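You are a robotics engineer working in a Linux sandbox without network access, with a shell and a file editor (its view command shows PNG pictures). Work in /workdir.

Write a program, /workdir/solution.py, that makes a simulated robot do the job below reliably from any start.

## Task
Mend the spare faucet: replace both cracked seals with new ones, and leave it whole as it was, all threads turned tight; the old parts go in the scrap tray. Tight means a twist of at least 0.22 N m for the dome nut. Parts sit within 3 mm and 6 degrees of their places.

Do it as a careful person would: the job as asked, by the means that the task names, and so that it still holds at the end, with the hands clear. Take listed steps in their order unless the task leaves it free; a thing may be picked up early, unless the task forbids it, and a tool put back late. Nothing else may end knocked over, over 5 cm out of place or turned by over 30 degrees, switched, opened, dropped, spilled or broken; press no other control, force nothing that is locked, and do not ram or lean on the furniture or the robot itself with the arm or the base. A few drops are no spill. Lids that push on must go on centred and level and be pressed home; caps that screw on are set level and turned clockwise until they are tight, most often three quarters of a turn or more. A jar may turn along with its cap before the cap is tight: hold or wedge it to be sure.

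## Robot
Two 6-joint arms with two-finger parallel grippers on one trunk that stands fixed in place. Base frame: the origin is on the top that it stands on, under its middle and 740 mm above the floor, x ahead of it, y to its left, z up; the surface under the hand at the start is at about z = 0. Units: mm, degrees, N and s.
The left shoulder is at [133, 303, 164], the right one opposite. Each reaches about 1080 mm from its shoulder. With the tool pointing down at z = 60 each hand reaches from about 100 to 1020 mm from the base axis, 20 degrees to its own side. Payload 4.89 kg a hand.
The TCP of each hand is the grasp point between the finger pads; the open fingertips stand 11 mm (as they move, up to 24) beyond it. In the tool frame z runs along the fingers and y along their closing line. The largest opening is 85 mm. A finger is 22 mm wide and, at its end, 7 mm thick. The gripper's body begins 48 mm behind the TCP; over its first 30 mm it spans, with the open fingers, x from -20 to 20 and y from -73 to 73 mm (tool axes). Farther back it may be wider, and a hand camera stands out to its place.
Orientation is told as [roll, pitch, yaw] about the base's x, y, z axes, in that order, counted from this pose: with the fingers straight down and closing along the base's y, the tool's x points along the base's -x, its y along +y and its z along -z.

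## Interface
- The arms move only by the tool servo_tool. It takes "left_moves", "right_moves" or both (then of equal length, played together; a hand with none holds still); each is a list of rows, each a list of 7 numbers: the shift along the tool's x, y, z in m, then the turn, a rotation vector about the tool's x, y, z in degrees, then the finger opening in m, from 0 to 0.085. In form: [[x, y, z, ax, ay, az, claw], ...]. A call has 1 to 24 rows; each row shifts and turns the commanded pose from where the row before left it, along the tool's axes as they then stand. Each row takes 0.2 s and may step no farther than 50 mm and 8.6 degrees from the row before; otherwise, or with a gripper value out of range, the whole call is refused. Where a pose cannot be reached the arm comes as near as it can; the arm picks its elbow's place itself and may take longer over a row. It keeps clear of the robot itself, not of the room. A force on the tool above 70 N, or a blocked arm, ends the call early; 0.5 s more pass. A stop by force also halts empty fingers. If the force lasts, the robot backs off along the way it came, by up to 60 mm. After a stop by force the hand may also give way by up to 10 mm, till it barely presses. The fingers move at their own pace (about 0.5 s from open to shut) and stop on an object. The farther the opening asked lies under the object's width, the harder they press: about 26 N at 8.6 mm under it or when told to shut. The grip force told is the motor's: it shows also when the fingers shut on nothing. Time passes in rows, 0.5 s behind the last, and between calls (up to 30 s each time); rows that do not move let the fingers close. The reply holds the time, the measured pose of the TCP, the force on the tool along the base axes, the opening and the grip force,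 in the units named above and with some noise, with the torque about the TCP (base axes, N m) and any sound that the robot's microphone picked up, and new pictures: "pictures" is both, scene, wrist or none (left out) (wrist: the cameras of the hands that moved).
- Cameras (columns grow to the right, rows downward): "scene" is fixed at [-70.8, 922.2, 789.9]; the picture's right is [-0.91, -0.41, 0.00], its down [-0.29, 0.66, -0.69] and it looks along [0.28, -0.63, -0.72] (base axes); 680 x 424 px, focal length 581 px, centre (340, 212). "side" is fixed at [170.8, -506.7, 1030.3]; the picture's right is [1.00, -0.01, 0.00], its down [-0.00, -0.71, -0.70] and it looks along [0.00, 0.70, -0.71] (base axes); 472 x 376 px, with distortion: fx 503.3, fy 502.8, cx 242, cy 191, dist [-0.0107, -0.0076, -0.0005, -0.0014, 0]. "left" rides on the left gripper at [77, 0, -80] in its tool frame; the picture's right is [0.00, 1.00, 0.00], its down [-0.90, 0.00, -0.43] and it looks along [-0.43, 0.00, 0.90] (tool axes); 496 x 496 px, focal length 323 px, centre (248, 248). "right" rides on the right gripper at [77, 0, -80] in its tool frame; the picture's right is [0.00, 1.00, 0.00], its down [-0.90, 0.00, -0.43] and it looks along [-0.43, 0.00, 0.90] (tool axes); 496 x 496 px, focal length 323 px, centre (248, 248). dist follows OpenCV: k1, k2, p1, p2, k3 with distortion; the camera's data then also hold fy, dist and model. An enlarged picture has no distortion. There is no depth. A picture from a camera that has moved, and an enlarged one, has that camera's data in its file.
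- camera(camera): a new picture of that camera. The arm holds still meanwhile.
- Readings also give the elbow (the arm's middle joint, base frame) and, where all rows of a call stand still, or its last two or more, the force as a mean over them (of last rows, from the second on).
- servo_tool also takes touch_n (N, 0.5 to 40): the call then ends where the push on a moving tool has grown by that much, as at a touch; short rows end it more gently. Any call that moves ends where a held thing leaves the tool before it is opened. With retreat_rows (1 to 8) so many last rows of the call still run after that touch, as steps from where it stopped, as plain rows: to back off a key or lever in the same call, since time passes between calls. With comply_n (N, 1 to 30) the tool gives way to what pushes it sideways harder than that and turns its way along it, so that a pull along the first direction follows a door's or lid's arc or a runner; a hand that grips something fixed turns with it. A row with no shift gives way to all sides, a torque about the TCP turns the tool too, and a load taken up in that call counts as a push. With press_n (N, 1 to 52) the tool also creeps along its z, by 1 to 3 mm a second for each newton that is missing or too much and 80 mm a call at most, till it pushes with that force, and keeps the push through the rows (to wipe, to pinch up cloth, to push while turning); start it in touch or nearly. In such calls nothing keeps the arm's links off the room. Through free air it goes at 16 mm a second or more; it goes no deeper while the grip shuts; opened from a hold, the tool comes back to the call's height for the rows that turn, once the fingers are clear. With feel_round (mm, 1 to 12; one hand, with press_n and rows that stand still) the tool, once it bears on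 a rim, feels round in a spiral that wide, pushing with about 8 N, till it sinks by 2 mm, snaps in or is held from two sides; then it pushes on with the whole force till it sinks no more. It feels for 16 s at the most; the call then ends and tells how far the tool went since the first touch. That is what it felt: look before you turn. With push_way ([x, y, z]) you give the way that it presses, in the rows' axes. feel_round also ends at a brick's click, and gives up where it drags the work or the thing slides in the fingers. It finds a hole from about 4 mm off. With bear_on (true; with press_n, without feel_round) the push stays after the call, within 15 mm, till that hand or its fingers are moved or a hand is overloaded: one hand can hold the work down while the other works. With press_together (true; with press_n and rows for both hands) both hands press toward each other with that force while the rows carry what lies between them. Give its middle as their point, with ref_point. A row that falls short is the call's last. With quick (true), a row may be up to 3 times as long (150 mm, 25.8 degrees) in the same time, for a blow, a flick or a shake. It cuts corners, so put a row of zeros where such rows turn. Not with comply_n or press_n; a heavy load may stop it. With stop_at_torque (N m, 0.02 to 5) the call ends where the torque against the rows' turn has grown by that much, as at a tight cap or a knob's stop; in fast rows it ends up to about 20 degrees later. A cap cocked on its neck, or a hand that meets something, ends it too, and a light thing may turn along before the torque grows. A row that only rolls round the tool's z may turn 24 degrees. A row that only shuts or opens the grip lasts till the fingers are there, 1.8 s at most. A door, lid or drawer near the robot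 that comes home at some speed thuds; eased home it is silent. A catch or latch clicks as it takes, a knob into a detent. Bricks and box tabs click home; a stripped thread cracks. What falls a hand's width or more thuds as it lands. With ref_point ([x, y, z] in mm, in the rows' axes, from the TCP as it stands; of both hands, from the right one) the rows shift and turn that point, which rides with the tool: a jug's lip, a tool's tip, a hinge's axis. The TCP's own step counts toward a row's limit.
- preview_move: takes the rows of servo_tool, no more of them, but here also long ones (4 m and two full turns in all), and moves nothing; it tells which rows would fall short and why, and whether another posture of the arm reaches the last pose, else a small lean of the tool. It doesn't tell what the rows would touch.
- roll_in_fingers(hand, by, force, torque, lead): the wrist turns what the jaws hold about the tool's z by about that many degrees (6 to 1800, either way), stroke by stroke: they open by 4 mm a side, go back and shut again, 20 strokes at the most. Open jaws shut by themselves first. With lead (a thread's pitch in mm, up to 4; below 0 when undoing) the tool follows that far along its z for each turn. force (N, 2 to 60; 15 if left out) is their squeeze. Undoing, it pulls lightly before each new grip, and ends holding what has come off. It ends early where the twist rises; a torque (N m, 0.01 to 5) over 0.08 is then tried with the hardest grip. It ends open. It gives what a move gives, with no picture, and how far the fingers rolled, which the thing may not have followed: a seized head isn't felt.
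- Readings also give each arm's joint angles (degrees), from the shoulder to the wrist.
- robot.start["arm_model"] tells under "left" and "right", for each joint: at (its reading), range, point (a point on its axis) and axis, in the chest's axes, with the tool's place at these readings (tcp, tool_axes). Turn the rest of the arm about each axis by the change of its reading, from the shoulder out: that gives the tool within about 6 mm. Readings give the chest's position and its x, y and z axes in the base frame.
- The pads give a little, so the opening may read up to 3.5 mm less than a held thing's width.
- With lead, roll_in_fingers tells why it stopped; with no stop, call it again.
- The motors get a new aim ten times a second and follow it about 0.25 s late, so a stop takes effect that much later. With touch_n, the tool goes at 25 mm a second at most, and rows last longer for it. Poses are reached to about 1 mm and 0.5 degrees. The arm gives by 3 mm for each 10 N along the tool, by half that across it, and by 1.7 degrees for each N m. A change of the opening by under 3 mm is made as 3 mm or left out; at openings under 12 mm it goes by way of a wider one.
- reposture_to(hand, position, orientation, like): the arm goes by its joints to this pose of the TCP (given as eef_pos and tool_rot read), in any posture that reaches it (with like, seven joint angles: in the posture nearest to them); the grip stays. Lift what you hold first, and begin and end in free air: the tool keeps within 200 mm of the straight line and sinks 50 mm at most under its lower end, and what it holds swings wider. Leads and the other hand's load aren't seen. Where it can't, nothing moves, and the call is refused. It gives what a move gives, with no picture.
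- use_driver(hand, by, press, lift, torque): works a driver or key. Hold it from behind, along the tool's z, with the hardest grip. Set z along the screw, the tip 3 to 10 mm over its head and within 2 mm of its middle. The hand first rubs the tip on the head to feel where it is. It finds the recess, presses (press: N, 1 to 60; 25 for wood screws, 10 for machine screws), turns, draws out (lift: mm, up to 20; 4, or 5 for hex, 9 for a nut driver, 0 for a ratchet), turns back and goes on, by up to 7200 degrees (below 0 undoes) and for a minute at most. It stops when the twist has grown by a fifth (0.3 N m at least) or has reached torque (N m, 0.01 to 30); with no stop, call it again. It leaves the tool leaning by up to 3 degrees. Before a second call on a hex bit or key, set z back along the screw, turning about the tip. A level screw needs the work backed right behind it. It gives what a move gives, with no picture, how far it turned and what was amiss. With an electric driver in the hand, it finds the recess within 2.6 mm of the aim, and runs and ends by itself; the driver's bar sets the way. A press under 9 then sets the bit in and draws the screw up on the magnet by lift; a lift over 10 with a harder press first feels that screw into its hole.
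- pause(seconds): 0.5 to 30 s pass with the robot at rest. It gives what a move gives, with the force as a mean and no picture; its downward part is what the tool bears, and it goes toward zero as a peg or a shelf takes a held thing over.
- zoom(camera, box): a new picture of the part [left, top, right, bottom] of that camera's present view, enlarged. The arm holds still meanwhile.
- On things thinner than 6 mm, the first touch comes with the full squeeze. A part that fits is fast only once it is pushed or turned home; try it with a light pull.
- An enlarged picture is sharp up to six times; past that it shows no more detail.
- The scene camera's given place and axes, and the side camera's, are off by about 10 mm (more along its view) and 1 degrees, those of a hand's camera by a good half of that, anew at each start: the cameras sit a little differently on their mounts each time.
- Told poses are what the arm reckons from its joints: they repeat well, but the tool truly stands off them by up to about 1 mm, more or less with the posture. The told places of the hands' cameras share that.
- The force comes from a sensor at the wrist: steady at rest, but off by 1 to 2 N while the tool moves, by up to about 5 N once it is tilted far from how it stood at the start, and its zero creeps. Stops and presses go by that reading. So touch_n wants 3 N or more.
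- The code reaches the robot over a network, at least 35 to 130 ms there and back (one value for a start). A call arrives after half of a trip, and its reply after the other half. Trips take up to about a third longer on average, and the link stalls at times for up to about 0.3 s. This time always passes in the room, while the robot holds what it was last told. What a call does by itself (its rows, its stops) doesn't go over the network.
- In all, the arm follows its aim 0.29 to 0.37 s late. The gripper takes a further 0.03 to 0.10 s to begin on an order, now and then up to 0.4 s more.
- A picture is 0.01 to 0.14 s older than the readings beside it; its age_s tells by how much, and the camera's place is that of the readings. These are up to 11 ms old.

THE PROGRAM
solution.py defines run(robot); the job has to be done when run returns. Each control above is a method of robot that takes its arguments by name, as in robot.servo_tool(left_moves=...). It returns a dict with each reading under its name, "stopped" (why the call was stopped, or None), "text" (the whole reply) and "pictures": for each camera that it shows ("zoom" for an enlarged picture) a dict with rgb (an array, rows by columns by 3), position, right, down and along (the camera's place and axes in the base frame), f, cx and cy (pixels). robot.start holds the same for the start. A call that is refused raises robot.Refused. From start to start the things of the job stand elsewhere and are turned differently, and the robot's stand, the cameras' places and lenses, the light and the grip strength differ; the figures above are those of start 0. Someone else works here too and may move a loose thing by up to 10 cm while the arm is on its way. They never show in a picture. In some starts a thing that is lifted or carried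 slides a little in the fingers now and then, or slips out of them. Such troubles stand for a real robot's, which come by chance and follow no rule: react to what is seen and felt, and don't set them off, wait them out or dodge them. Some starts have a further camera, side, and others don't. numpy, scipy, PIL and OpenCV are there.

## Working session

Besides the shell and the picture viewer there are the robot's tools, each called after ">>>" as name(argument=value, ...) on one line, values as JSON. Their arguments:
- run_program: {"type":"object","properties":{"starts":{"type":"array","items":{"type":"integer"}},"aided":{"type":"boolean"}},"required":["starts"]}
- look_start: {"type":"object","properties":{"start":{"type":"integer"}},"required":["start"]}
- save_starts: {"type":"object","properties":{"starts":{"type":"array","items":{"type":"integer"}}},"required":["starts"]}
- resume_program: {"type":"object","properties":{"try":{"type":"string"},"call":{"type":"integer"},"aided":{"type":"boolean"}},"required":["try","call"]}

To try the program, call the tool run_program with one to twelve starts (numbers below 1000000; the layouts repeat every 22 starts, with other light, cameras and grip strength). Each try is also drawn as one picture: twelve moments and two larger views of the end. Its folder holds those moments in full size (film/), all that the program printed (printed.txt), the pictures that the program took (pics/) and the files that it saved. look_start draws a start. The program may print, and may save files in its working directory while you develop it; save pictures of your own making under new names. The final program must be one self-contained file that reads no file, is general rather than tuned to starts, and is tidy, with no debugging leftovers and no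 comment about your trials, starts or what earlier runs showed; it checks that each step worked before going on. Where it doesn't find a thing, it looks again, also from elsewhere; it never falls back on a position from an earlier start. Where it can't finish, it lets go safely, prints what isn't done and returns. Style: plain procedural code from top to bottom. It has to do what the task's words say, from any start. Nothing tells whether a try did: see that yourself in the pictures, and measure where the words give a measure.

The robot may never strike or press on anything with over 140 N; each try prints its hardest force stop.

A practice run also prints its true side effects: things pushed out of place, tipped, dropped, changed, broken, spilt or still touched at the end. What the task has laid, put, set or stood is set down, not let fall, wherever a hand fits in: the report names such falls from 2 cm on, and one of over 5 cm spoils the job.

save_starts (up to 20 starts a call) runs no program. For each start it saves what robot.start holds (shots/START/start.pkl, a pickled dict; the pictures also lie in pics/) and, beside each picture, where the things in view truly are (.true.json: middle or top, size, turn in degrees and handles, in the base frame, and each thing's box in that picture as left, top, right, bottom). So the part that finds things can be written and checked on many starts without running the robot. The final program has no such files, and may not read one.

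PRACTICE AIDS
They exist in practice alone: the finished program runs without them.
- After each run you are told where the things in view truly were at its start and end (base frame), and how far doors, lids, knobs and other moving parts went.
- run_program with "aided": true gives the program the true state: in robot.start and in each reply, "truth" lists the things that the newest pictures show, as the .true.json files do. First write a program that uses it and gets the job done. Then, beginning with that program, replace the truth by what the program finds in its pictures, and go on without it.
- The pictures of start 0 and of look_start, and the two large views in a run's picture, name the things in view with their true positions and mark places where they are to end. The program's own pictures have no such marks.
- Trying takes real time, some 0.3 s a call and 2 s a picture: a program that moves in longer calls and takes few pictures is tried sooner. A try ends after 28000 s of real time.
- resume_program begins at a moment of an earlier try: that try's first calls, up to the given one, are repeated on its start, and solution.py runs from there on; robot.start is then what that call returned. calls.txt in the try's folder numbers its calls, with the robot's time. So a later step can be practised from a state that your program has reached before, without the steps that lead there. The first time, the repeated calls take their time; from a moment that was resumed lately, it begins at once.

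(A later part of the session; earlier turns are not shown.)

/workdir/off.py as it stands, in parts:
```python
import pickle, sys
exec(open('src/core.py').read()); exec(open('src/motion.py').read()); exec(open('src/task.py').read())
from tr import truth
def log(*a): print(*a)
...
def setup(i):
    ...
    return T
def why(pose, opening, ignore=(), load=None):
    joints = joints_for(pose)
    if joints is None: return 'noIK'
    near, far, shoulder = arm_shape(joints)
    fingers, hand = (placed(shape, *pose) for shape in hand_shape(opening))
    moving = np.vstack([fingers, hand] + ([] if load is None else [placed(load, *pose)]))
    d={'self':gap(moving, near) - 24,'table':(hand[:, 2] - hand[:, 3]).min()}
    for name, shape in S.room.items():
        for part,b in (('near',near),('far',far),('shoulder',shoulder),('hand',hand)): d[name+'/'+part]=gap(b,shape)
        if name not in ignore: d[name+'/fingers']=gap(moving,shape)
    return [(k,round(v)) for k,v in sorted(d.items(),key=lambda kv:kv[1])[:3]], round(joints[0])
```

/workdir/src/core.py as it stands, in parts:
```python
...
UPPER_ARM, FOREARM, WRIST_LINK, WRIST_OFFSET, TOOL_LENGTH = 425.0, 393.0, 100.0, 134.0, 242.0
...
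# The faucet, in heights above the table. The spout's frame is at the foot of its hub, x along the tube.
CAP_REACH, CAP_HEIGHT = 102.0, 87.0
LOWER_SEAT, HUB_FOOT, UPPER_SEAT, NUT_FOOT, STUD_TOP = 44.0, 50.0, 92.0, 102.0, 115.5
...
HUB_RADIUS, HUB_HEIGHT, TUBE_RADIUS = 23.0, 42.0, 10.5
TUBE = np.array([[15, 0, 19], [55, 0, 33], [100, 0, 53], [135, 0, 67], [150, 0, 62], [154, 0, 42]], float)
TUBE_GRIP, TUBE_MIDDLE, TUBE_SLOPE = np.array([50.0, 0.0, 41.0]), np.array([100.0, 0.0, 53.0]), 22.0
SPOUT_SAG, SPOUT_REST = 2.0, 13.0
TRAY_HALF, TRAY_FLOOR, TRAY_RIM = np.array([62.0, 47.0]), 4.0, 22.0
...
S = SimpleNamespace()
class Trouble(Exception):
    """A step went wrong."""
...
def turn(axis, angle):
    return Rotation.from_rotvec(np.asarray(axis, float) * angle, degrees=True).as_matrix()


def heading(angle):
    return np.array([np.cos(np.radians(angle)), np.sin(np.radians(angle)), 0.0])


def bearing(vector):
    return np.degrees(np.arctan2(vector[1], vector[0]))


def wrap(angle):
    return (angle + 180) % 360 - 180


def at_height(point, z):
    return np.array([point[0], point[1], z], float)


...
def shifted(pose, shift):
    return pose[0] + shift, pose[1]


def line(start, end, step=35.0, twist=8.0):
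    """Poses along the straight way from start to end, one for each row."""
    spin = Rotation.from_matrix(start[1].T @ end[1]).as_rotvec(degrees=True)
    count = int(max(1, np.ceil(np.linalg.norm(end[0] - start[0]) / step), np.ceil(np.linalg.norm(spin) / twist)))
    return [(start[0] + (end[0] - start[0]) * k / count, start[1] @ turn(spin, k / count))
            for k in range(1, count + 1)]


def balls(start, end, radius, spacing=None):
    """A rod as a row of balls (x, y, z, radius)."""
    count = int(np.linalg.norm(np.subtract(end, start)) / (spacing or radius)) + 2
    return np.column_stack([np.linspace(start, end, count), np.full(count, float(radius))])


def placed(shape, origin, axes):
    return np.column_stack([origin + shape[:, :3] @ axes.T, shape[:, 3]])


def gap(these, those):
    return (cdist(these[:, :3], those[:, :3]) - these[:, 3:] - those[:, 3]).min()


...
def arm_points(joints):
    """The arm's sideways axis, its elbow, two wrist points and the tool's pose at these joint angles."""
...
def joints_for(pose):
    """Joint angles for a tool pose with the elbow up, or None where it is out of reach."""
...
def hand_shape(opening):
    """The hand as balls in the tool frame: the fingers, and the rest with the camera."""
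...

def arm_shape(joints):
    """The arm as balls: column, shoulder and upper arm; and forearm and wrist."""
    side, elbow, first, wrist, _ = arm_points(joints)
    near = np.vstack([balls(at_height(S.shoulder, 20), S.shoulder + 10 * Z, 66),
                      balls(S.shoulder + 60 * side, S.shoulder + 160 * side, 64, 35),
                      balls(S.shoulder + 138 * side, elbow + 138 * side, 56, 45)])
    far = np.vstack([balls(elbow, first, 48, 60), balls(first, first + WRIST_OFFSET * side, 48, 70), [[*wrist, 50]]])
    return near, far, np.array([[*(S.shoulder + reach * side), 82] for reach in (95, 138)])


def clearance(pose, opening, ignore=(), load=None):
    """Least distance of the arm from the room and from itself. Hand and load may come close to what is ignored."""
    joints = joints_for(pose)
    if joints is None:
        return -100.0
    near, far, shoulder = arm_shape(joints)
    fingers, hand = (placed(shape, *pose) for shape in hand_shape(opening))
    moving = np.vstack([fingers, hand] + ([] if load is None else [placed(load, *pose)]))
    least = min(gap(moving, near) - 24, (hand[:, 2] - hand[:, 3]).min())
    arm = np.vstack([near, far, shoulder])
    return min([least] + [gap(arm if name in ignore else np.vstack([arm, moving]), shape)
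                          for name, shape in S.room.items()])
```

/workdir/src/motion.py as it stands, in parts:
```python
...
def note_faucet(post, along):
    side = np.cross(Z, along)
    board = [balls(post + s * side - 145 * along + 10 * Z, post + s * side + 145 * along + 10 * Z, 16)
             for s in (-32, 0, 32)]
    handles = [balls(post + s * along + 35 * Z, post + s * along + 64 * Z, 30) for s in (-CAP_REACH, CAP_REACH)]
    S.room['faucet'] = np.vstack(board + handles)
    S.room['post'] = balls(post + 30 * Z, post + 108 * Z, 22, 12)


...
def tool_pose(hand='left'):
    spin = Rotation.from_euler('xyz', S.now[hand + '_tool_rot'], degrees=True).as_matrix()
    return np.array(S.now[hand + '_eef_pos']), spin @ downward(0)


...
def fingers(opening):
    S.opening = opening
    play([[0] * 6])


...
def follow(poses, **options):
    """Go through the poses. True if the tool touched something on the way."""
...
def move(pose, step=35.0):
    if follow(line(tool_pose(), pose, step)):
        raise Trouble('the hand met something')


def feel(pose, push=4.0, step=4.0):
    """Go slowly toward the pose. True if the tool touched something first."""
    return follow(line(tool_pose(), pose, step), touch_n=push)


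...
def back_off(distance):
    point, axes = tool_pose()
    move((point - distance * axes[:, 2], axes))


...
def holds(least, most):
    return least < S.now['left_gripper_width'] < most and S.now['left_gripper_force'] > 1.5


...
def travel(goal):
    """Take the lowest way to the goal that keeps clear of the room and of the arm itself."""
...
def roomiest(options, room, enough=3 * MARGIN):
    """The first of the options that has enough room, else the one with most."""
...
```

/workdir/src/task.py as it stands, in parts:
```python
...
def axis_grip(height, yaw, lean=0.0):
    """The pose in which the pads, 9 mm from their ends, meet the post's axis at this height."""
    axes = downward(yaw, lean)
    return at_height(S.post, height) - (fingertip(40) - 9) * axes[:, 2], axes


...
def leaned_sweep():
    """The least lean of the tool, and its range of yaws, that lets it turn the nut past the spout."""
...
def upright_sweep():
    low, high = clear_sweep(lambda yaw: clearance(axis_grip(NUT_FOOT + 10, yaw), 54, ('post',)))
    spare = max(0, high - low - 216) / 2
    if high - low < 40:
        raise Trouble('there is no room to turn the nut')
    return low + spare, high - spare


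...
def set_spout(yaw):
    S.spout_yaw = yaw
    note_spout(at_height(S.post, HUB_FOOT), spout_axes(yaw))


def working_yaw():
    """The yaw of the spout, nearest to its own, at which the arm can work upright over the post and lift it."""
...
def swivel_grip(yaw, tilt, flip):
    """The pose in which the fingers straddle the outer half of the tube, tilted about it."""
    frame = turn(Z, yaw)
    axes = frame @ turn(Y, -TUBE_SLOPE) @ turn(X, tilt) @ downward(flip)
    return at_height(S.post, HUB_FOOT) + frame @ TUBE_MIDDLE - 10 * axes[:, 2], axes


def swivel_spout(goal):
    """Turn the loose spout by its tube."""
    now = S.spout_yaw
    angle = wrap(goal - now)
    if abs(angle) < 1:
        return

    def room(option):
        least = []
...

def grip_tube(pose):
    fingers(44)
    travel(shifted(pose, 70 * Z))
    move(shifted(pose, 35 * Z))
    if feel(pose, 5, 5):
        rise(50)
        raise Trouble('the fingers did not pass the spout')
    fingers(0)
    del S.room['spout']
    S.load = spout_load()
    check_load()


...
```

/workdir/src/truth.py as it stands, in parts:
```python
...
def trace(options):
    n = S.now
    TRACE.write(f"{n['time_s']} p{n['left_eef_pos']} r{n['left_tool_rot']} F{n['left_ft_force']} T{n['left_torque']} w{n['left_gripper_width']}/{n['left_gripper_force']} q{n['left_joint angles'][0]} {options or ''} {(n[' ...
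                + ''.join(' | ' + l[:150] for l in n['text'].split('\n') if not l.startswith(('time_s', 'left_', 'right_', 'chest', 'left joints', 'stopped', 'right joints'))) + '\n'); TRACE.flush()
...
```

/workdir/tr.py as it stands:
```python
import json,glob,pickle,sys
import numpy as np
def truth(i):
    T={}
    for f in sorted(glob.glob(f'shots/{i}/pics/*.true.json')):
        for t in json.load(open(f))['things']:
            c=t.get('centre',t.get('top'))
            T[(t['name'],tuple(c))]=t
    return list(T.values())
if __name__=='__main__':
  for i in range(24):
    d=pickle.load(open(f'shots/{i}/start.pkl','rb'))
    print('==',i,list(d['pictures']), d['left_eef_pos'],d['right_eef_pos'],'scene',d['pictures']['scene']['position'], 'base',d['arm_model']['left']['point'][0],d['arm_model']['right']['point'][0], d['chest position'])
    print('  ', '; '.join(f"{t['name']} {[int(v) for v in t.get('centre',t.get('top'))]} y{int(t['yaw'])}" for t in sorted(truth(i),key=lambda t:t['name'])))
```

View /workdir/pics/m1.png

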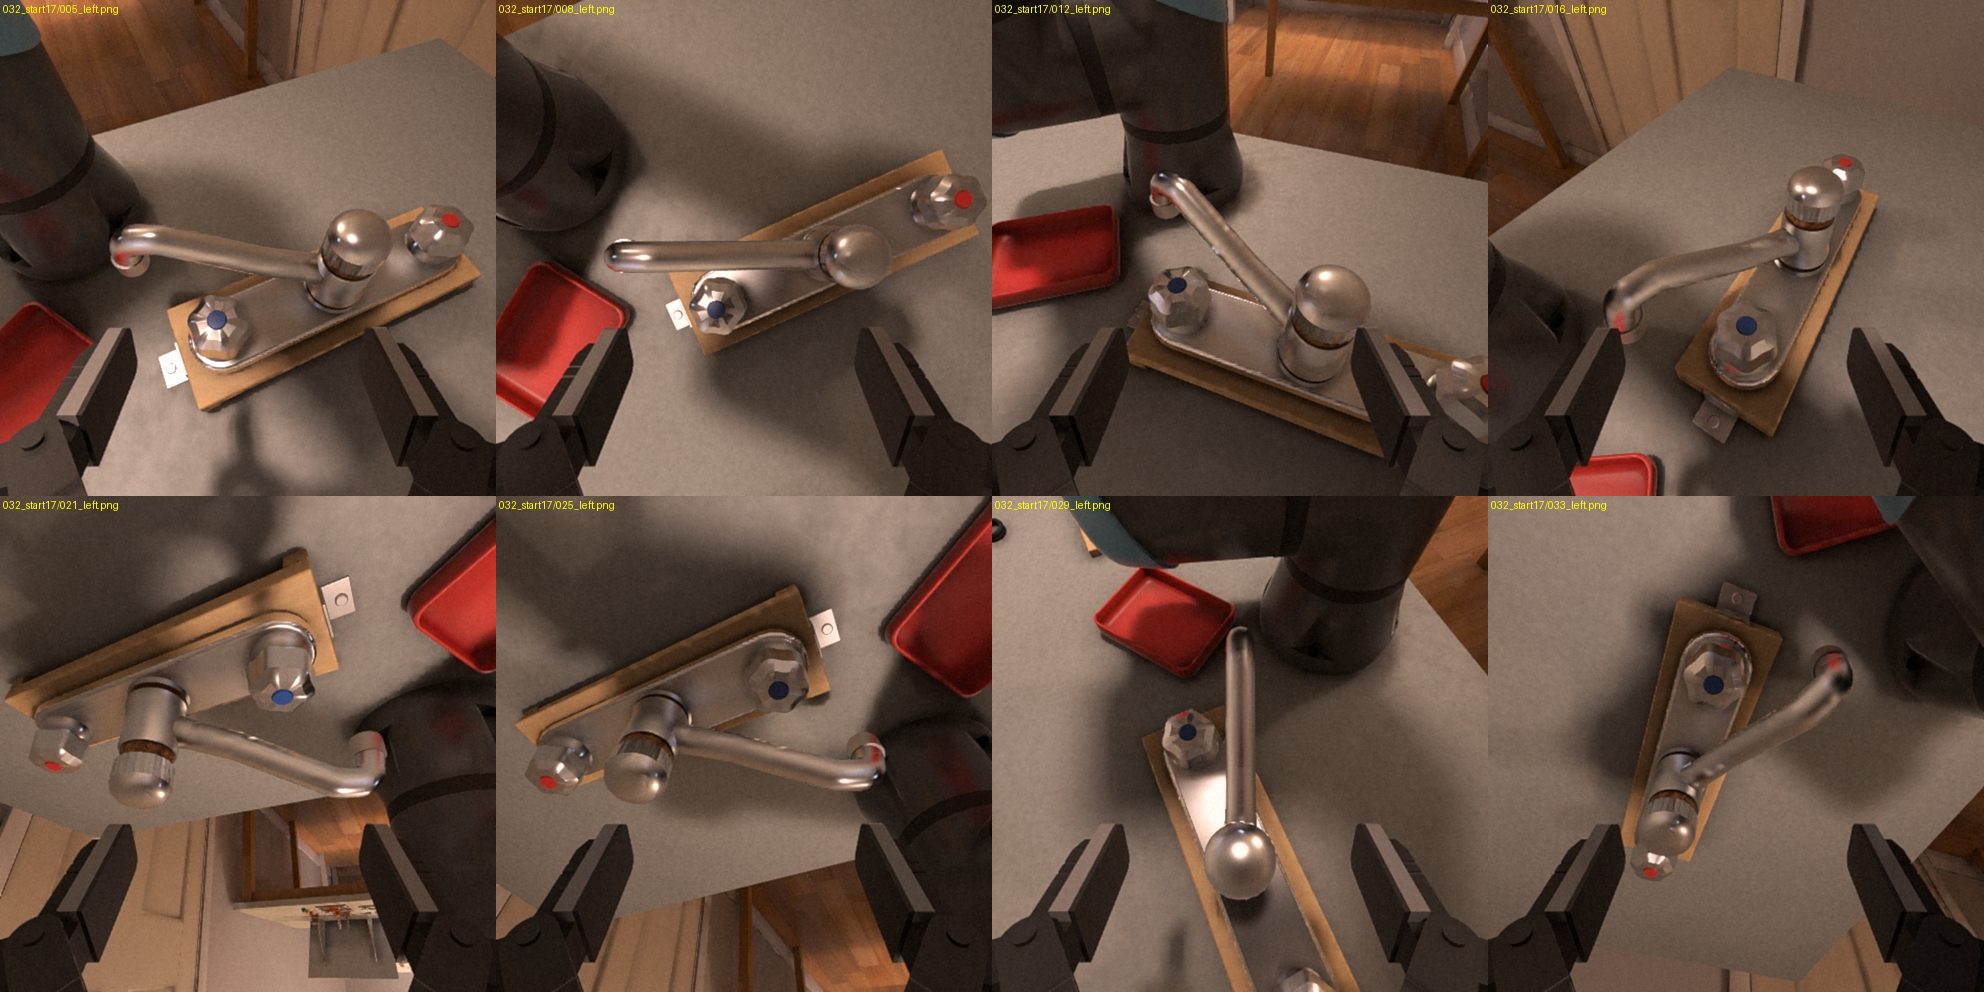

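```bash
cd /workdir && cat > t2.py <<'EOF'
exec(open('off.py').read())
V=pickle.load(open('runs/032_start17/views.pkl','rb'))
print(V[0][0].keys(), V[0][0].get('age_s'))
def cam(p,m=np.zeros(6)):
    A=np.column_stack([p['right'],p['down'],p['along']]); return np.array(p['position'])+A@m[:3], A@turn(m[3:],1)
def proj(p,P,m=np.zeros(6)):
    o,A=cam(p,m); q=(np.atleast_2d(P)-o)@A; return q[:,:2]/q[:,2:]*p['f']+[p['cx'],p['cy']]
for p,pose in V[:2]:
    o,A=cam(p); print(pose[1].T@(o-pose[0]), np.round(pose[1].T@A,4).tolist(), p['f'],p['cx'],p['cy'])
caps=np.array([[255,518,87.],[255,722,87]])
obs=[]
for k,(p,pose) in enumerate(V):
    rgb=p['rgb'].astype(float); r,g,b=np.moveaxis(rgb,2,0)
    for c,score in enumerate((np.log((b+8)/(r+8)),np.log((r+8)/(g+8))-0.5)):
        n,lab,st,ce=cv2.connectedComponentsWithStats((cv2.GaussianBlur(score,(0,0),0.7)>(0.08 if c==0 else 0.2)).astype(np.uint8))
        u=proj(p,caps[c])[0]
        cand=[(np.linalg.norm(ce[j]-u),j) for j in range(1,n) if 50<st[j,4]<600]
        if cand and min(cand)[0]<25 and 15<u[0]<480 and 15<u[1]<480:
            j=min(cand)[1]; obs.append((k,c,ce[j])); print(k,c,ce[j]-u,st[j,4])
def res(x): return np.concatenate([proj(V[k][0],x[6:].reshape(2,3)[c],x[:6])[0]-u for k,c,u in obs]+[x[:3]/60,x[3:6]/6])
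s=least_squares(res,np.r_[np.zeros(6),caps.ravel()],loss='soft_l1',f_scale=0.5); np.set_printoptions(precision=2); print(s.x, np.abs(s.fun).round(1))
m=s.x[:6]; tiles=[]
for k in (0,2,4,5,8,9):
    rr,zz=np.meshgrid(np.arange(-40,190,0.25),np.arange(140,30,-0.25))
    P=np.array([255,620,0])+rr.reshape(-1,1)*heading(-114)+zz.reshape(-1,1)*Z
    u=proj(V[k][0],P,m).reshape(*rr.shape,2).astype(np.float32)
    im=cv2.remap(V[k][0]['rgb'],u[...,0],u[...,1],cv2.INTER_CUBIC)[...,::-1].copy()
    for r_ in range(-40,190,20): cv2.line(im,((r_+40)*4,0),((r_+40)*4,440),(0,255,0) if r_%100==0 else (90,160,90),1)
    for z_ in range(40,140,10): cv2.line(im,(0,(140-z_)*4),(920,(140-z_)*4),(0,255,0) if z_%50==0 else (90,160,90),1)
    cv2.polylines(im,[np.array([[(a+40)*4,(90-c)*4] for a,_,c in TUBE],np.int32)],False,(0,0,255))
    tiles.append(im)
cv2.imwrite('pics/m1.png',np.vstack([np.hstack(tiles[i:i+2]) for i in (0,2,4)]))
np.save('pics/m17.npy',m)
EOF
python3 t2.py
```

```text
dict_keys(['position', 'right', 'down', 'along', 'f', 'cx', 'cy', 'age_s', 'rgb']) 0.086
[ 77.1   0.1 -79.6] [[0.0024, -0.9033, -0.429], [1.0, 0.0022, 0.0012], [-0.0001, -0.4291, 0.9033]] 322.8 248.0 248.0
[ 77.2   0.4 -79.7] [[0.0025, -0.9033, -0.4293], [1.0001, 0.0016, 0.0023], [-0.0013, -0.4293, 0.9032]] 322.8 248.0 248.0
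0 0 [6.3 9.9] 245
0 1 [-13.2  15.3] 197
1 0 [7.  2.2] 178
2 0 [ 7.3 17.8] 174
3 0 [ 1.2 12.1] 281
3 1 [-5.  15.9] 97
4 0 [-5.3 -2.3] 271
4 1 [12.9 -5.5] 116
5 0 [-5.7  3.3] 231
5 1 [15.5 -3.9] 172
6 0 [ 5.1 16.6] 168
7 0 [0.2 7.5] 254
7 1 [ 6.4 -8.8] 110
8 0 [-2.7 -3.3] 109
8 1 [ 7.6 -4.5] 58
9 0 [-6.7 -3.4] 207
[  1.22  -6.94  -9.18  -0.4   -0.36   0.1  255.68 519.69  76.01 255.16 722.19  76.61] [0.  0.7 0.  0.  1.1 0.4 0.2 0.4 0.5 0.  0.2 0.4 0.6 0.1 0.1 0.1 0.1 0.2 0.  0.2 0.1 0.5 0.2 0.  0.1 0.1 0.2 0.5 0.  0.1 0.2 0.1 0.  0.1 0.2 0.1 0.1 0. ]
```

View /workdir/pics/m1.png

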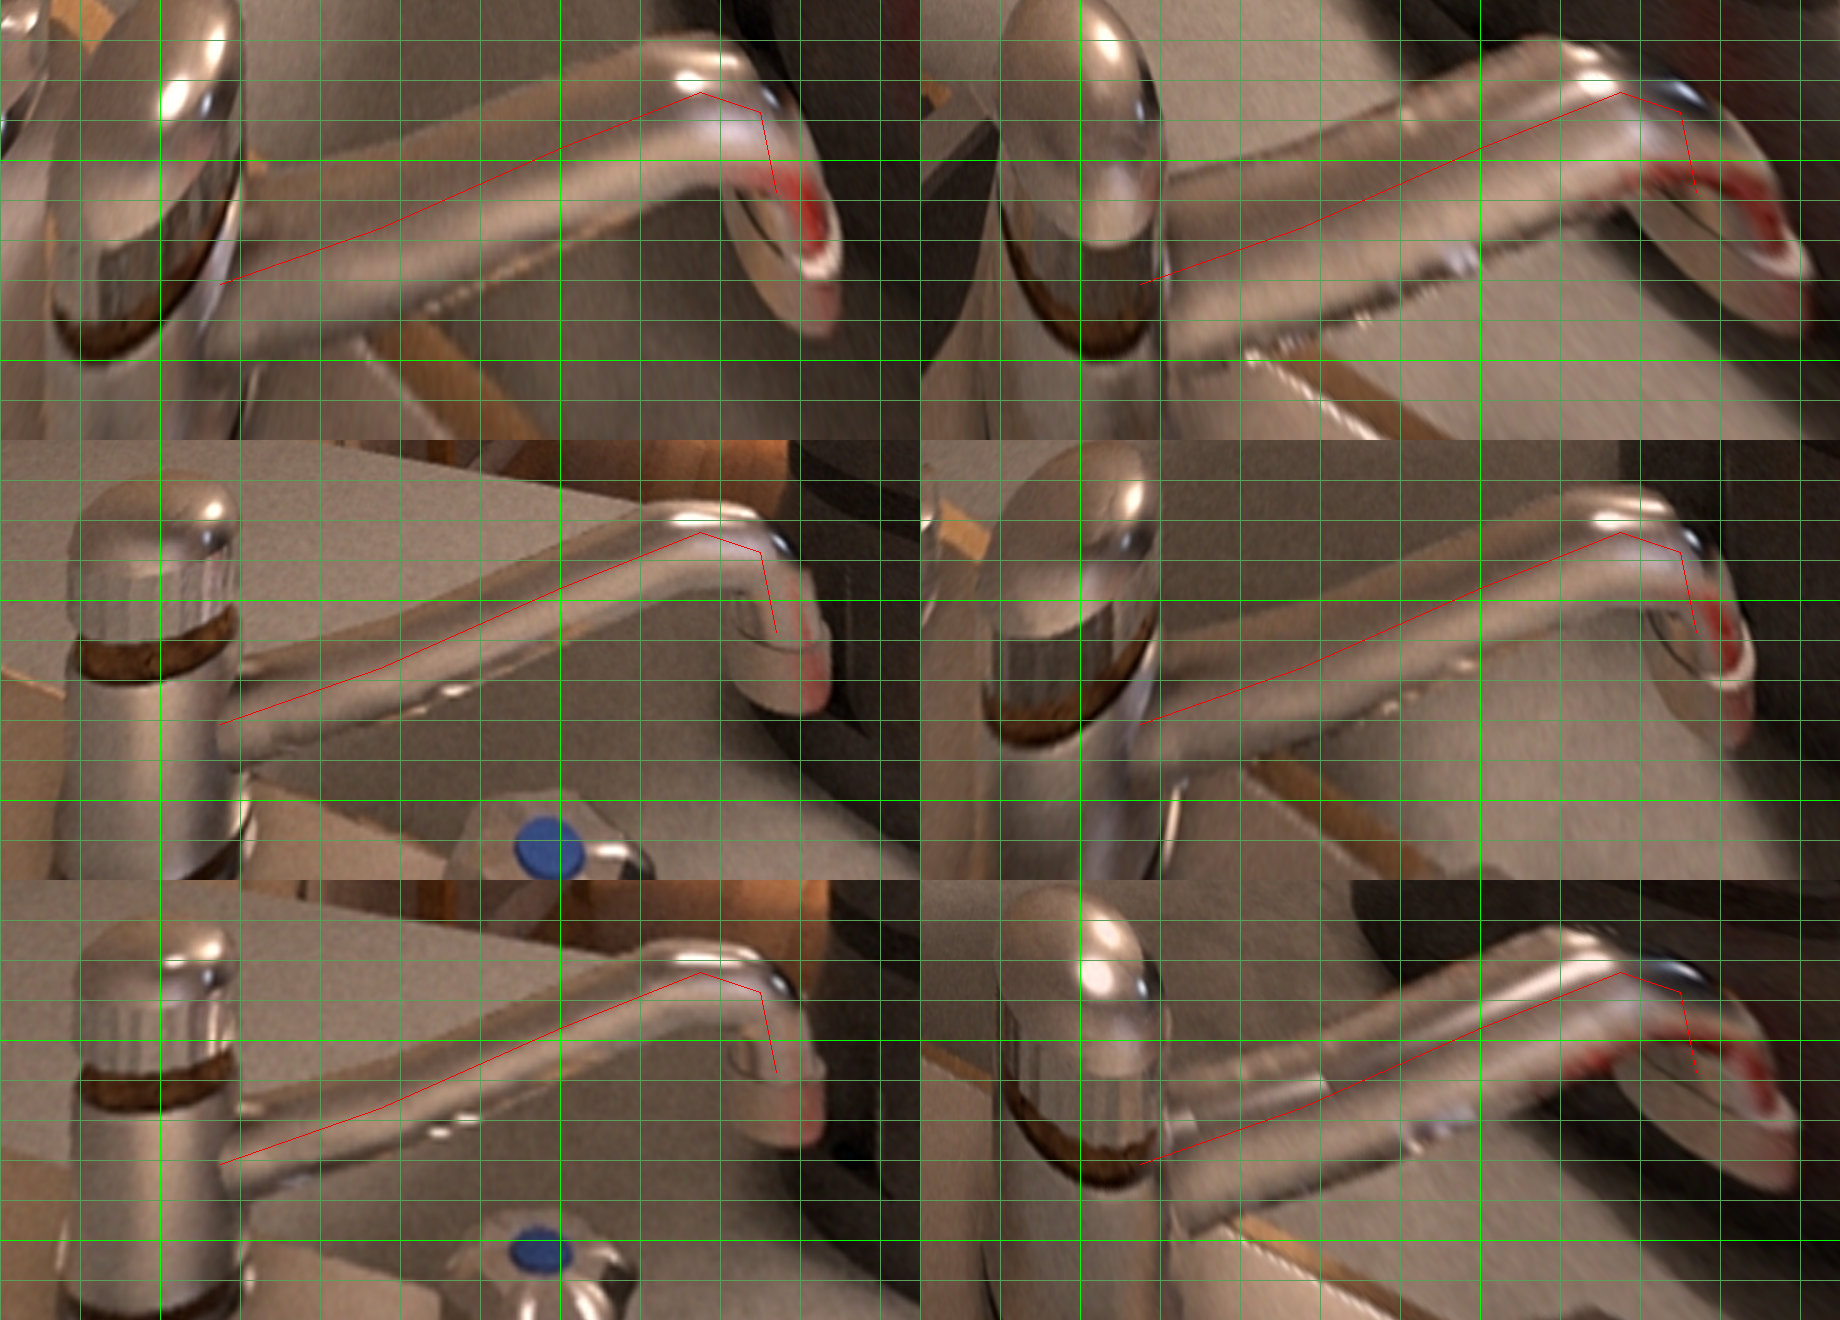

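```bash
cd /workdir && python3 - <<'EOF'
s=open('src/core.py').read()
a=s.index("TUBE = np.array"); b=s.index("SPOUT_SAG,")
s=s[:a]+'''TUBE = np.array([[15, 0, 20], [40, 0, 28], [60, 0, 35.5], [80, 0, 44.3], [120, 0, 63], [131, 0, 66.5], [142, 0, 65],
                 [151, 0, 57], [154, 0, 44], [154, 0, 38]])
TUBE_GRIP, TUBE_MIDDLE, TUBE_SLOPE = np.array([50.0, 0.0, 41.0]), np.array([108.0, 0.0, 57.4]), 25.0
'''+s[b:]
s=s.replace("CAP_REACH, CAP_HEIGHT = 102.0, 87.0","CAP_REACH, CAP_HEIGHT = 101.5, 78.0")
open('src/core.py','w').write(s)
s=open('src/motion.py').read()
s=s.replace("post + s * along + 64 * Z, 30)","post + s * along + 58 * Z, 27)")
open('src/motion.py','w').write(s)
s=open('src/task.py').read()
a=s.index("def swivel_spout(goal):"); b=s.index("def grip_tube(pose):")
new='''def swivel_way(goal):
    """Poses of the fingers round the tube from the spout's present yaw to the goal."""
    now = S.spout_yaw
    yaws = np.linspace(now, now + wrap(goal - now), int(abs(wrap(goal - now)) / 3) + 2)

    def way(first, last, flip):
        return [swivel_grip(yaw, tilt, flip) for yaw, tilt in zip(yaws, np.linspace(first, last, len(yaws)))]

    def room(option):
        poses, least = way(*option), []
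        for index, back in [(0, 50), (-1, 50), (-1, 0)] + [(index, 0) for index in range(0, len(poses), 3)]:
            set_spout(yaws[index])
            least.append(clearance(drawn_back(poses[index], back), 38, ('spout',)))
        set_spout(now)
        return min(least)
    tilts = range(-48, 49, 8)
    options = [(first, last, flip) for first in tilts for last in tilts for flip in (0, 180)
               if abs(first - last) < 3 * len(yaws)]
    option = roomiest(sorted(options, key=lambda option: abs(option[0]) + abs(option[1])), room, 16)
    log('swivel', now, goal, option, room(option))  # DEV
    return way(*option)


def swivel_spout(goal):
    """Turn the loose spout by its tube."""
    if abs(wrap(goal - S.spout_yaw)) < 1:
        return
    way = swivel_way(goal)
    fingers(38)
    travel(drawn_back(way[0], 50))
    move(drawn_back(way[0], 32))
    if feel(way[0], 5, 5):
        back_off(50)
        raise Trouble('the fingers did not pass the spout')
    fingers(24)
    stuck = follow(line(tool_pose(), way[0]) + way[1:], touch_n=15)
    if not stuck:
        fingers(18)
        stuck = not holds(17, 25)
    set_spout(bearing(tool_pose()[0] + 10 * tool_pose()[1][:, 2] - S.post))
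    fingers(38)
    back_off(50)
    if stuck:
        raise Trouble('the spout does not swivel')


'''
s=s[:a]+new+s[b:]
open('src/task.py','w').write(s)
s=open('src/motion.py').read()
s=s.replace('''    point, axes = tool_pose()
    move((point - distance * axes[:, 2], axes))
''','''    move(drawn_back(tool_pose(), distance))
''')
open('src/motion.py','w').write(s)
s=open('src/core.py').read()
s=s.replace('''def line(start''','''def drawn_back(pose, distance):
    return shifted(pose, -distance * pose[1][:, 2])


def line(start''')
open('src/core.py','w').write(s)
EOF
cat > t1.py <<'EOF'
exec(open('off.py').read())
import time
for i in range(22):
    setup(i); t=time.time()
    aside=working_yaw(); print(i,S.post[1],'aside',aside, 'leaned',leaned_sweep(),end=' ')
    try: swivel_way(aside)
    except Trouble as e: print(e)
    set_spout(aside)
    #print('   upright',upright_sweep(), round(time.time()-t,1))
EOF
python3 t1.py
```

```text
0 520.0 aside -42.0 leaned (32, -75, -10) there is no room for the hand
1 620.0 aside -84.0 leaned (0, -90, 240) swivel -114.0 -84.0 (0, 0, 180) 9.507113770210815
2 520.0 aside -42.0 leaned (32, -75, -10) there is no room for the hand
3 520.0 aside -54.0 leaned (32, -75, -10) there is no room for the hand
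4 520.0 aside -54.0 leaned (32, -75, -10) there is no room for the hand
5 520.0 aside -42.0 leaned (32, -75, -10) there is no room for the hand
6 620.0 aside -84.0 leaned (0, -90, 240) swivel -114.0 -84.0 (0, 0, 180) 9.499068419776663
7 620.0 aside -84.0 leaned (0, -90, 240) swivel -114.0 -84.0 (0, 0, 180) 9.450674748328282
8 520.0 aside -42.0 leaned (32, -75, -10) there is no room for the hand
9 520.0 aside -42.0 leaned (32, -75, -10) there is no room for the hand
10 520.0 aside -42.0 leaned (32, -75, -10) there is no room for the hand
11 620.0 aside -84.0 leaned (0, -90, 240) swivel -114.0 -84.0 (0, 0, 180) 9.507113770210815
12 520.0 aside -42.0 leaned (32, -75, -10) there is no room for the hand
13 620.0 aside -84.0 leaned (0, -90, 240) swivel -114.0 -84.0 (0, 0, 180) 9.303000821658244
14 520.0 aside -42.0 leaned (32, -75, -10) there is no room for the handTraceback (most recent call last):
  File "/workdir/t1.py", line 5, in <module>
    aside=working_yaw(); print(i,S.post[1],'aside',aside, 'leaned',leaned_sweep(),end=' ')
                                                                   ~~~~~~~~~~~~^^
  File "<string>", line 51, in leaned_sweep
Trouble: there is no room to turn the nut
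```

```bash
cd /workdir && python3 - <<'EOF'
s=open('src/core.py').read()
s=s.replace("arm = np.vstack([near, far, shoulder])","arm = np.vstack([near[-12:], far, shoulder])")
open('src/core.py','w').write(s)
EOF
cat > t1.py <<'EOF'
exec(open('off.py').read())
setup(0)
n,f,s=arm_shape(joints_for(axis_grip(110,0))); print(len(n), n)
for tilt in (-16,-24,-32,-40):
  for y in (-114,-105,-96,-87,-78,-60,-42):
    set_spout(y); p=swivel_grip(y,tilt,180)
    fi,h=(placed(s,*p) for s in hand_shape(38)); D=cdist(np.vstack([fi,h])[:,:3],S.room['faucet'][:,:3])-np.vstack([fi,h])[:,3:]-S.room['faucet'][:,3]
    print(tilt,y,why(p,38,('spout',)), D.min(1).argmin())
EOF
python3 t1.py
```

```text
19 [[ 60.  420.1  20.   66. ]
 [ 60.  420.1  71.4  66. ]
 [ 60.  420.1 122.7  66. ]
 [ 60.  420.1 174.1  66. ]
 [114.3 394.6 164.1  64. ]
 [144.5 380.4 164.1  64. ]
 [174.6 366.2 164.1  64. ]
 [204.8 352.1 164.1  64. ]
 [184.9 361.4 164.1  56. ]
 [171.8 333.5 193.3  56. ]
 [158.6 305.5 222.5  56. ]
 [145.5 277.5 251.7  56. ]
 [132.3 249.6 280.8  56. ]
 [119.2 221.6 310.   56. ]
 [106.1 193.7 339.2  56. ]
 [ 92.9 165.7 368.4  56. ]
 [ 79.8 137.7 397.6  56. ]
 [ 66.7 109.8 426.8  56. ]
 [ 53.5  81.8 456.   56. ]]
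-16 -114 ([('self', -7), ('spout/shoulder', -3), ('faucet/fingers', 12)], -45) 4
-16 -105 ([('self', 1), ('spout/shoulder', 1), ('faucet/fingers', 5)], -46) 4
-16 -96 ([('faucet/fingers', 5), ('self', 13), ('spout/shoulder', 13)], -47) 4
-16 -87 ([('faucet/fingers', 12), ('self', 22), ('spout/shoulder', 27)], -49) 4
-16 -78 ([('faucet/fingers', 15), ('self', 27), ('tray/near', 35)], -50) 0
-16 -60 ([('faucet/fingers', 24), ('self', 34), ('tray/near', 35)], -54) 0
-16 -42 ([('tray/near', 35), ('spout/hand', 35), ('faucet/shoulder', 39)], -59) 0
-24 -114 ([('spout/shoulder', 9), ('self', 10), ('faucet/fingers', 11)], -37) 4
-24 -105 ([('faucet/fingers', 3), ('spout/shoulder', 15), ('self', 20)], -39) 4
-24 -96 ([('faucet/fingers', 2), ('spout/shoulder', 25), ('self', 34)], -41) 4
-24 -87 ([('faucet/fingers', 9), ('tray/near', 35), ('spout/hand', 35)], -43) 4
-24 -78 ([('faucet/fingers', 18), ('tray/near', 35), ('spout/hand', 35)], -45) 0
-24 -60 ([('faucet/fingers', 26), ('tray/near', 35), ('spout/hand', 35)], -51) 0
-24 -42 ([('tray/near', 35), ('spout/hand', 35), ('faucet/shoulder', 43)], -57) 0
-32 -114 ([('faucet/fingers', 11), ('spout/shoulder', 18), ('self', 25)], -31) 4
-32 -105 ([('faucet/fingers', 2), ('spout/shoulder', 27), ('faucet/hand', 34)], -33) 4
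-32 -96 ([('faucet/fingers', 0), ('tray/near', 35), ('spout/hand', 35)], -36) 4
-32 -87 ([('faucet/fingers', 6), ('tray/near', 35), ('spout/hand', 35)], -38) 4
-32 -78 ([('faucet/fingers', 17), ('tray/near', 35), ('spout/hand', 35)], -41) 4
-32 -60 ([('faucet/fingers', 28), ('tray/near', 35), ('spout/hand', 35)], -48) 0
-32 -42 ([('tray/near', 35), ('spout/hand', 35), ('faucet/shoulder', 47)], -55) 0
-40 -114 ([('faucet/fingers', 11), ('faucet/hand', 23), ('spout/shoulder', 25)], -25) 6
-40 -105 ([('faucet/fingers', 2), ('faucet/hand', 29), ('tray/near', 35)], -28) 4
-40 -96 ([('faucet/fingers', -2), ('tray/near', 35), ('spout/hand', 35)], -31) 4
-40 -87 ([('faucet/fingers', 3), ('tray/near', 35), ('spout/hand', 35)], -34) 4
-40 -78 ([('faucet/fingers', 14), ('tray/near', 35), ('spout/hand', 35)], -38) 4
-40 -60 ([('faucet/fingers', 31), ('tray/near', 35), ('spout/hand', 35)], -45) 0
-40 -42 ([('tray/near', 35), ('spout/hand', 35), ('faucet/shoulder', 50)], -53) 0
```

```bash
cd /workdir && python3 - <<'EOF'
s=open('src/core.py').read()
a=s.index("def arm_shape(joints):")
s=s[:a]+'''def arm_shape(joints):
    """The arm as balls: its column, shoulder and upper arm, which the hand can meet; and all that moves."""
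    side, elbow, first, wrist, _ = arm_points(joints)
    upper = balls(S.shoulder + 138 * side, elbow + 138 * side, 56, 45)
    near = np.vstack([balls(at_height(S.shoulder, 20), S.shoulder + 10 * Z, 66),
                      balls(S.shoulder + 60 * side, S.shoulder + 160 * side, 64, 35), upper])
    return near, np.vstack([balls(S.shoulder + 95 * side, S.shoulder + 138 * side, 82), upper,
                            balls(elbow, first, 48, 60), balls(first, first + WRIST_OFFSET * side, 48, 70),
                            [[*wrist, 50]]])


def clearance(pose, opening, ignore=(), load=None):
    """Least distance of the arm from the room and from itself. Hand and load may come close to what is ignored."""
    joints = joints_for(pose)
    if joints is None:
        return -100.0
    near, arm = arm_shape(joints)
    fingers, body = (placed(shape, *pose) for shape in hand_shape(opening))
    hand = np.vstack([fingers, body] + ([] if load is None else [placed(load, *pose)]))
    return min([gap(hand, near) - 24, (body[:, 2] - body[:, 3]).min()]
               + [gap(arm if name in ignore else np.vstack([arm, hand]), shape) for name, shape in S.room.items()])
'''
s=s.replace("np.array([108.0, 0.0, 57.4])","np.array([117.0, 0.0, 61.5])")
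open('src/core.py','w').write(s)
s=open('src/motion.py').read()
s=s.replace("post + s * along + 58 * Z, 27)","post + s * along + 55 * Z, 27)")
open('src/motion.py','w').write(s)
s=open('off.py').read()
a=s.index("def why(")
s=s[:a]+'''def why(pose, opening, ignore=(), load=None):
    joints = joints_for(pose)
    if joints is None: return 'noIK'
    near, arm = arm_shape(joints)
    fingers, hand = (placed(shape, *pose) for shape in hand_shape(opening))
    moving = np.vstack([fingers, hand] + ([] if load is None else [placed(load, *pose)]))
    d={'self':gap(moving, near) - 24,'table':(hand[:, 2] - hand[:, 3]).min()}
    for name, shape in S.room.items():
        for part,b in (('shoulder',arm[:2]),('upper',arm[2:13]),('far',arm[13:])): d[name+'/'+part]=gap(b,shape)
        if name not in ignore: d[name+'/hand']=gap(moving,shape)
    return [(k,round(v)) for k,v in sorted(d.items(),key=lambda kv:kv[1])[:3]], round(joints[0])
'''
open('off.py','w').write(s)
EOF
cat > t1.py <<'EOF'
exec(open('off.py').read())
import time
for i in range(22):
    setup(i); t=time.time()
    aside=working_yaw(); print(i,S.post[1],'aside',aside, 'leaned',leaned_sweep(),end=' ')
    try: swivel_way(aside)
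    except Trouble as e: print(e)
    set_spout(aside)
    #print('   upright',upright_sweep(), round(time.time()-t,1))
EOF
python3 t1.py
```

```text
0 520.0 aside -42.0 leaned (32, -75, -10) swivel -114.0 -42.0 (-32, 0, 180) 11.69183374443071
1 620.0 aside -84.0 leaned (0, -90, 240) swivel -114.0 -84.0 (-8, -8, 180) 16.000496558448354
2 520.0 aside -42.0 leaned (32, -75, -10) swivel -114.0 -42.0 (-32, 0, 180) 11.69183374443071
3 520.0 aside -54.0 leaned (32, -75, -10) swivel -114.0 -54.0 (-32, -8, 180) 11.471508471619607
4 520.0 aside -54.0 leaned (32, -75, -10) swivel -114.0 -54.0 (-32, -8, 180) 11.471508471619607
5 520.0 aside -42.0 leaned (32, -75, -10) swivel -114.0 -42.0 (-32, 0, 180) 11.605199216962419
6 620.0 aside -84.0 leaned (0, -90, 240) swivel -114.0 -84.0 (-8, -8, 180) 16.000496558448354
7 620.0 aside -84.0 leaned (0, -90, 240) swivel -114.0 -84.0 (-8, -8, 180) 16.000496558448354
8 520.0 aside -42.0 leaned (32, -75, -10) swivel -114.0 -42.0 (-32, 0, 180) 11.69183374443071
9 520.0 aside -42.0 leaned (32, -75, -10) swivel -114.0 -42.0 (-32, 0, 180) 11.69183374443071
10 520.0 aside -42.0 leaned (32, -75, -10) swivel -114.0 -42.0 (-32, 0, 180) 11.673917669816007
11 620.0 aside -84.0 leaned (0, -90, 240) swivel -114.0 -84.0 (-8, -8, 180) 16.000496558448354
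12 520.0 aside -42.0 leaned (32, -75, -10) swivel -114.0 -42.0 (-32, 0, 180) 11.69183374443071
13 620.0 aside -84.0 leaned (0, -90, 240) swivel -114.0 -84.0 (-8, -8, 180) 16.000496558448354
14 520.0 aside -42.0 leaned (32, -75, -10) swivel -114.0 -42.0 (-32, 0, 180) 11.69183374443071
15 520.0 aside -42.0 leaned (32, -75, -10) swivel -114.0 -42.0 (-32, 0, 180) 11.69183374443071
16 520.0 aside -42.0 leaned (32, -75, -10) swivel -114.0 -42.0 (-32, 0, 180) 11.69183374443071
17 620.0 aside -84.0 leaned (0, -90, 240) swivel -114.0 -84.0 (-8, -8, 180) 16.000496558448354
18 620.0 aside -84.0 leaned (0, -90, 240) swivel -114.0 -84.0 (-8, -8, 180) 16.000496558448354
19 620.0 aside -84.0 leaned (0, -90, 240) swivel -114.0 -84.0 (-8, -8, 180) 16.000496558448354
20 520.0 aside -42.0 leaned (32, -75, -10) swivel -114.0 -42.0 (-32, 0, 180) 11.69183374443071
21 520.0 aside -42.0 leaned (32, -75, -10) swivel -114.0 -42.0 (-32, 0, 180) 11.69183374443071
```

```bash
cd /workdir && cat > build.sh <<'EOF'
cat src/core.py src/motion.py src/truth.py src/task.py > solution.py
EOF
sh build.sh; cat > last.sh <<'EOF'
# usage: last.sh [n] [k]: log lines of the k-th newest run
d=$(ls -d runs/* | sort | tail -${2:-1} | head -1); echo $d; grep '^#' $d/trace.txt | tail -${1:-60} | cut -c1-170
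EOF
```

```text
(no output)
```

>>> run_program(starts=[0], aided=true)

```text
start 0: the program crashed; ended at 209 s after 143 calls; force stops 0; side effects: none; picture: runs/033_start0/film.png
truly, at the start (base frame, mm): seal middle [78.0, 102.0, 5.0], turned 112.0 degrees; swivel spout middle [226.0, 455.0, 89.0], turned -114.0 degrees; seal middle [356.0, 307.0, 5.0], turned 36.0 degrees; dome nut middle [255.0, 520.0, 115.0], turned -90.0 degrees; cracked seal middle [255.0, 520.0, 97.0], turned -90.0 degrees; fix scrap top [138.0, 256.0, 4.0], turned -43.0 degrees; spares block middle [250.0, 45.0, 10.0], turned -90.0 degrees; leaflet middle [577.0, 265.0, 133.0], turned -99.0 degrees; vent cap middle [315.0, -175.0, 8.0], turned -90.0 degrees; seedling pot middle [240.0, -215.0, 24.0], turned -90.0 degrees; seedling pot middle [313.0, -255.0, 24.0], turned -90.0 degrees
truly, at the end (base frame, mm): seal middle [78.0, 102.0, 5.0], turned 112.0 degrees; swivel spout middle [307.0, 471.0, 88.0], turned -43.0 degrees; seal middle [356.0, 307.0, 5.0], turned 36.0 degrees; dome nut middle [320.0, 506.0, 14.0], turned -78.0 degrees; cracked seal middle [255.0, 519.0, 97.0], turned -18.0 degrees; fix scrap top [138.0, 256.0, 4.0], turned -43.0 degrees; leaflet middle [577.0, 265.0, 133.0], turned -99.0 degrees; scrap tray middle [138.0, 256.0, 11.0], turned -43.0 degrees; seedling pot middle [313.0, -335.0, 24.0], turned -90.0 degrees; seedling pot middle [313.0, -255.0, 24.0], turned -90.0 degrees; pot deck middle [435.0, -325.0, 13.0], turned -90.0 degrees; seedling pot middle [240.0, -375.0, 24.0], turned -90.0 degrees; seedling pot middle [240.0, -295.0, 24.0], turned -90.0 degrees; leaflet middle [630.0, -500.0, 133.0], turned -90.0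 degrees
Traceback (most recent call last):
  File "solution.py", line 986, in run
    step()
    ~~~~^^
  File "solution.py", line 599, in park_nut
    lay_down(table_grip(spot, 23.5, 54))
    ~~~~~~~~^^^^^^^^^^^^^^^^^^^^^^^^^^^^
  File "solution.py", line 572, in lay_down
    travel(shifted(pose, 50 * Z))
    ~~~~~~^^^^^^^^^^^^^^^^^^^^^^^
  File "solution.py", line 337, in travel
    if follow(best):
       ~~~~~~^^^^^^
  File "solution.py", line 262, in follow
    check_load()
    ~~~~~~~~~~^^
  File "solution.py", line 296, in check_load
    raise Trouble(f'the {name} slipped out of the fingers')
<run_path>.Trouble: the nut slipped out of the fingers
```

```bash
cd /workdir && sh last.sh 22; tail -22 runs/033_start0/trace.txt | cut -c1-220
```

```text
runs/033_start0
# == loosen_nut 3.10
# loosen 32 -72.50 -10
# post [254.59, 519.87, 0.0]
# twist 0.20
# post [254.22, 519.75, 0.0]
# twist 0.21
# post [253.99, 519.68, 0.0]
# twist 0.06
# == <lambda> 63.20
# swivel -114.00 -42.00 (-32, -8, 180) 11.30
# == unscrew_nut 84.40
# post [253.95, 519.45, 0.0]
# post [254.91, 519.28, 0.0]
# post [254.31, 519.38, 0.0]
# post [254.0, 519.44, 0.0]
# post [254.79, 519.3, 0.0]
# post [253.82, 519.47, 0.0]
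# post [254.3, 519.39, 0.0]
# post [254.35, 519.38, 0.0]
# post [254.16, 519.41, 0.0]
# == park_nut 205.70
# spot [404.16, 519.41, 0.0] 0
182.7 p[254.3, 518.5, 129.1] r[0.2, -0.1, 20.1] F[0.2, 0.0, 0.1] T[0.02, 0.04, -0.01] w54.5/0.0 q-64.8  
184.8 p[254.2, 518.9, 128.7] r[-0.2, 0.0, -100.1] F[0.1, -0.3, 0.6] T[0.04, 0.03, -0.01] w54.5/0.1 q-64.7  
185.7 p[254.2, 518.9, 128.7] r[-0.2, 0.0, -99.9] F[0.1, -0.3, 0.7] T[0.05, 0.02, -0.01] w54.5/0.0 q-64.7  
186.8 p[254.2, 518.9, 128.7] r[-0.2, 0.0, -99.9] F[0.0, -0.4, 0.5] T[0.05, 0.0, -0.01] w54.5/0.1 q-64.7  
187.9 p[254.3, 519.1, 128.8] r[0.0, -0.4, -99.9] F[0.3, -0.5, 0.3] T[0.07, 0.1, 0.01] w39.6/25.4 q-65.1  
189.1 p[254.3, 519.1, 128.8] r[0.0, -0.4, -99.9] F[0.9, -0.1, 0.4] T[0.05, 0.14, -0.03] w39.6/25.9 q-65.1  
# post [254.35, 519.38, 0.0]
191.4 p[254.8, 519.6, 129.3] r[0.0, -0.1, 20.1] F[0.3, 0.1, 0.4] T[0.06, 0.03, -0.05] w39.6/25.9 q-65.0  
192.7 p[254.8, 519.6, 129.3] r[0.1, -0.2, 20.1] F[0.1, -0.6, 0.3] T[0.05, 0.03, -0.02] w39.6/25.6 q-65.0 {'touch_n': 5} stopped in row 4 (left hand): the force on the tool changed by as much
193.8 p[254.8, 519.6, 129.3] r[0.1, -0.2, 20.1] F[0.3, -0.3, 0.5] T[0.03, 0.04, -0.01] w54.5/0.0 q-65.0  
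195.9 p[254.4, 519.5, 128.9] r[0.2, -0.3, -100.1] F[0.3, 0.2, 0.1] T[0.0, 0.04, 0.0] w54.5/0.0 q-65.4  
196.8 p[254.5, 519.4, 128.9] r[-0.1, 0.1, -100.0] F[0.4, 0.0, 0.2] T[0.02, 0.05, 0.0] w54.5/0.0 q-64.8  
197.9 p[254.5, 519.4, 128.9] r[-0.1, 0.2, -100.0] F[0.4, -0.1, 0.4] T[0.03, 0.07, 0.0] w54.5/0.1 q-64.8  
199.1 p[254.4, 519.5, 129.1] r[-0.1, 0.2, -100.0] F[-0.3, -0.1, 1.0] T[0.07, 0.04, 0.0] w39.1/25.8 q-64.8  
200.2 p[254.4, 519.5, 129.1] r[-0.1, 0.2, -100.0] F[-0.3, 0.1, 1.1] T[0.05, 0.05, -0.02] w39.1/25.9 q-64.8  
# post [254.16, 519.41, 0.0]
202.3 p[254.3, 519.4, 129.6] r[0.2, -0.1, 20.1] F[0.1, 0.0, -0.1] T[0.05, 0.02, 0.0] w39.1/25.8 q-64.8  
203.8 p[254.5, 519.1, 133.6] r[0.2, -0.1, 20.0] F[0.4, -0.6, -0.5] T[0.08, 0.07, -0.01] w39.1/26.4 q-64.8 {'touch_n': 5} 
205.7 p[254.3, 519.1, 178.9] r[0.2, -0.1, 20.0] F[0.2, -0.4, -0.7] T[0.07, 0.04, -0.02] w39.1/25.9 q-64.8  
# == park_nut 205.70
# spot [404.16, 519.41, 0.0] 0
208.6 p[363.1, 532.9, 144.9] r[-0.1, 0.0, -50.9] F[-0.2, 0.2, 0.5] T[-0.04, -0.03, -0.01] w25.2/0.0 q-44.9  stopped in row 11 (left hand): the held thing left the tool; the comma | heard: thud
```

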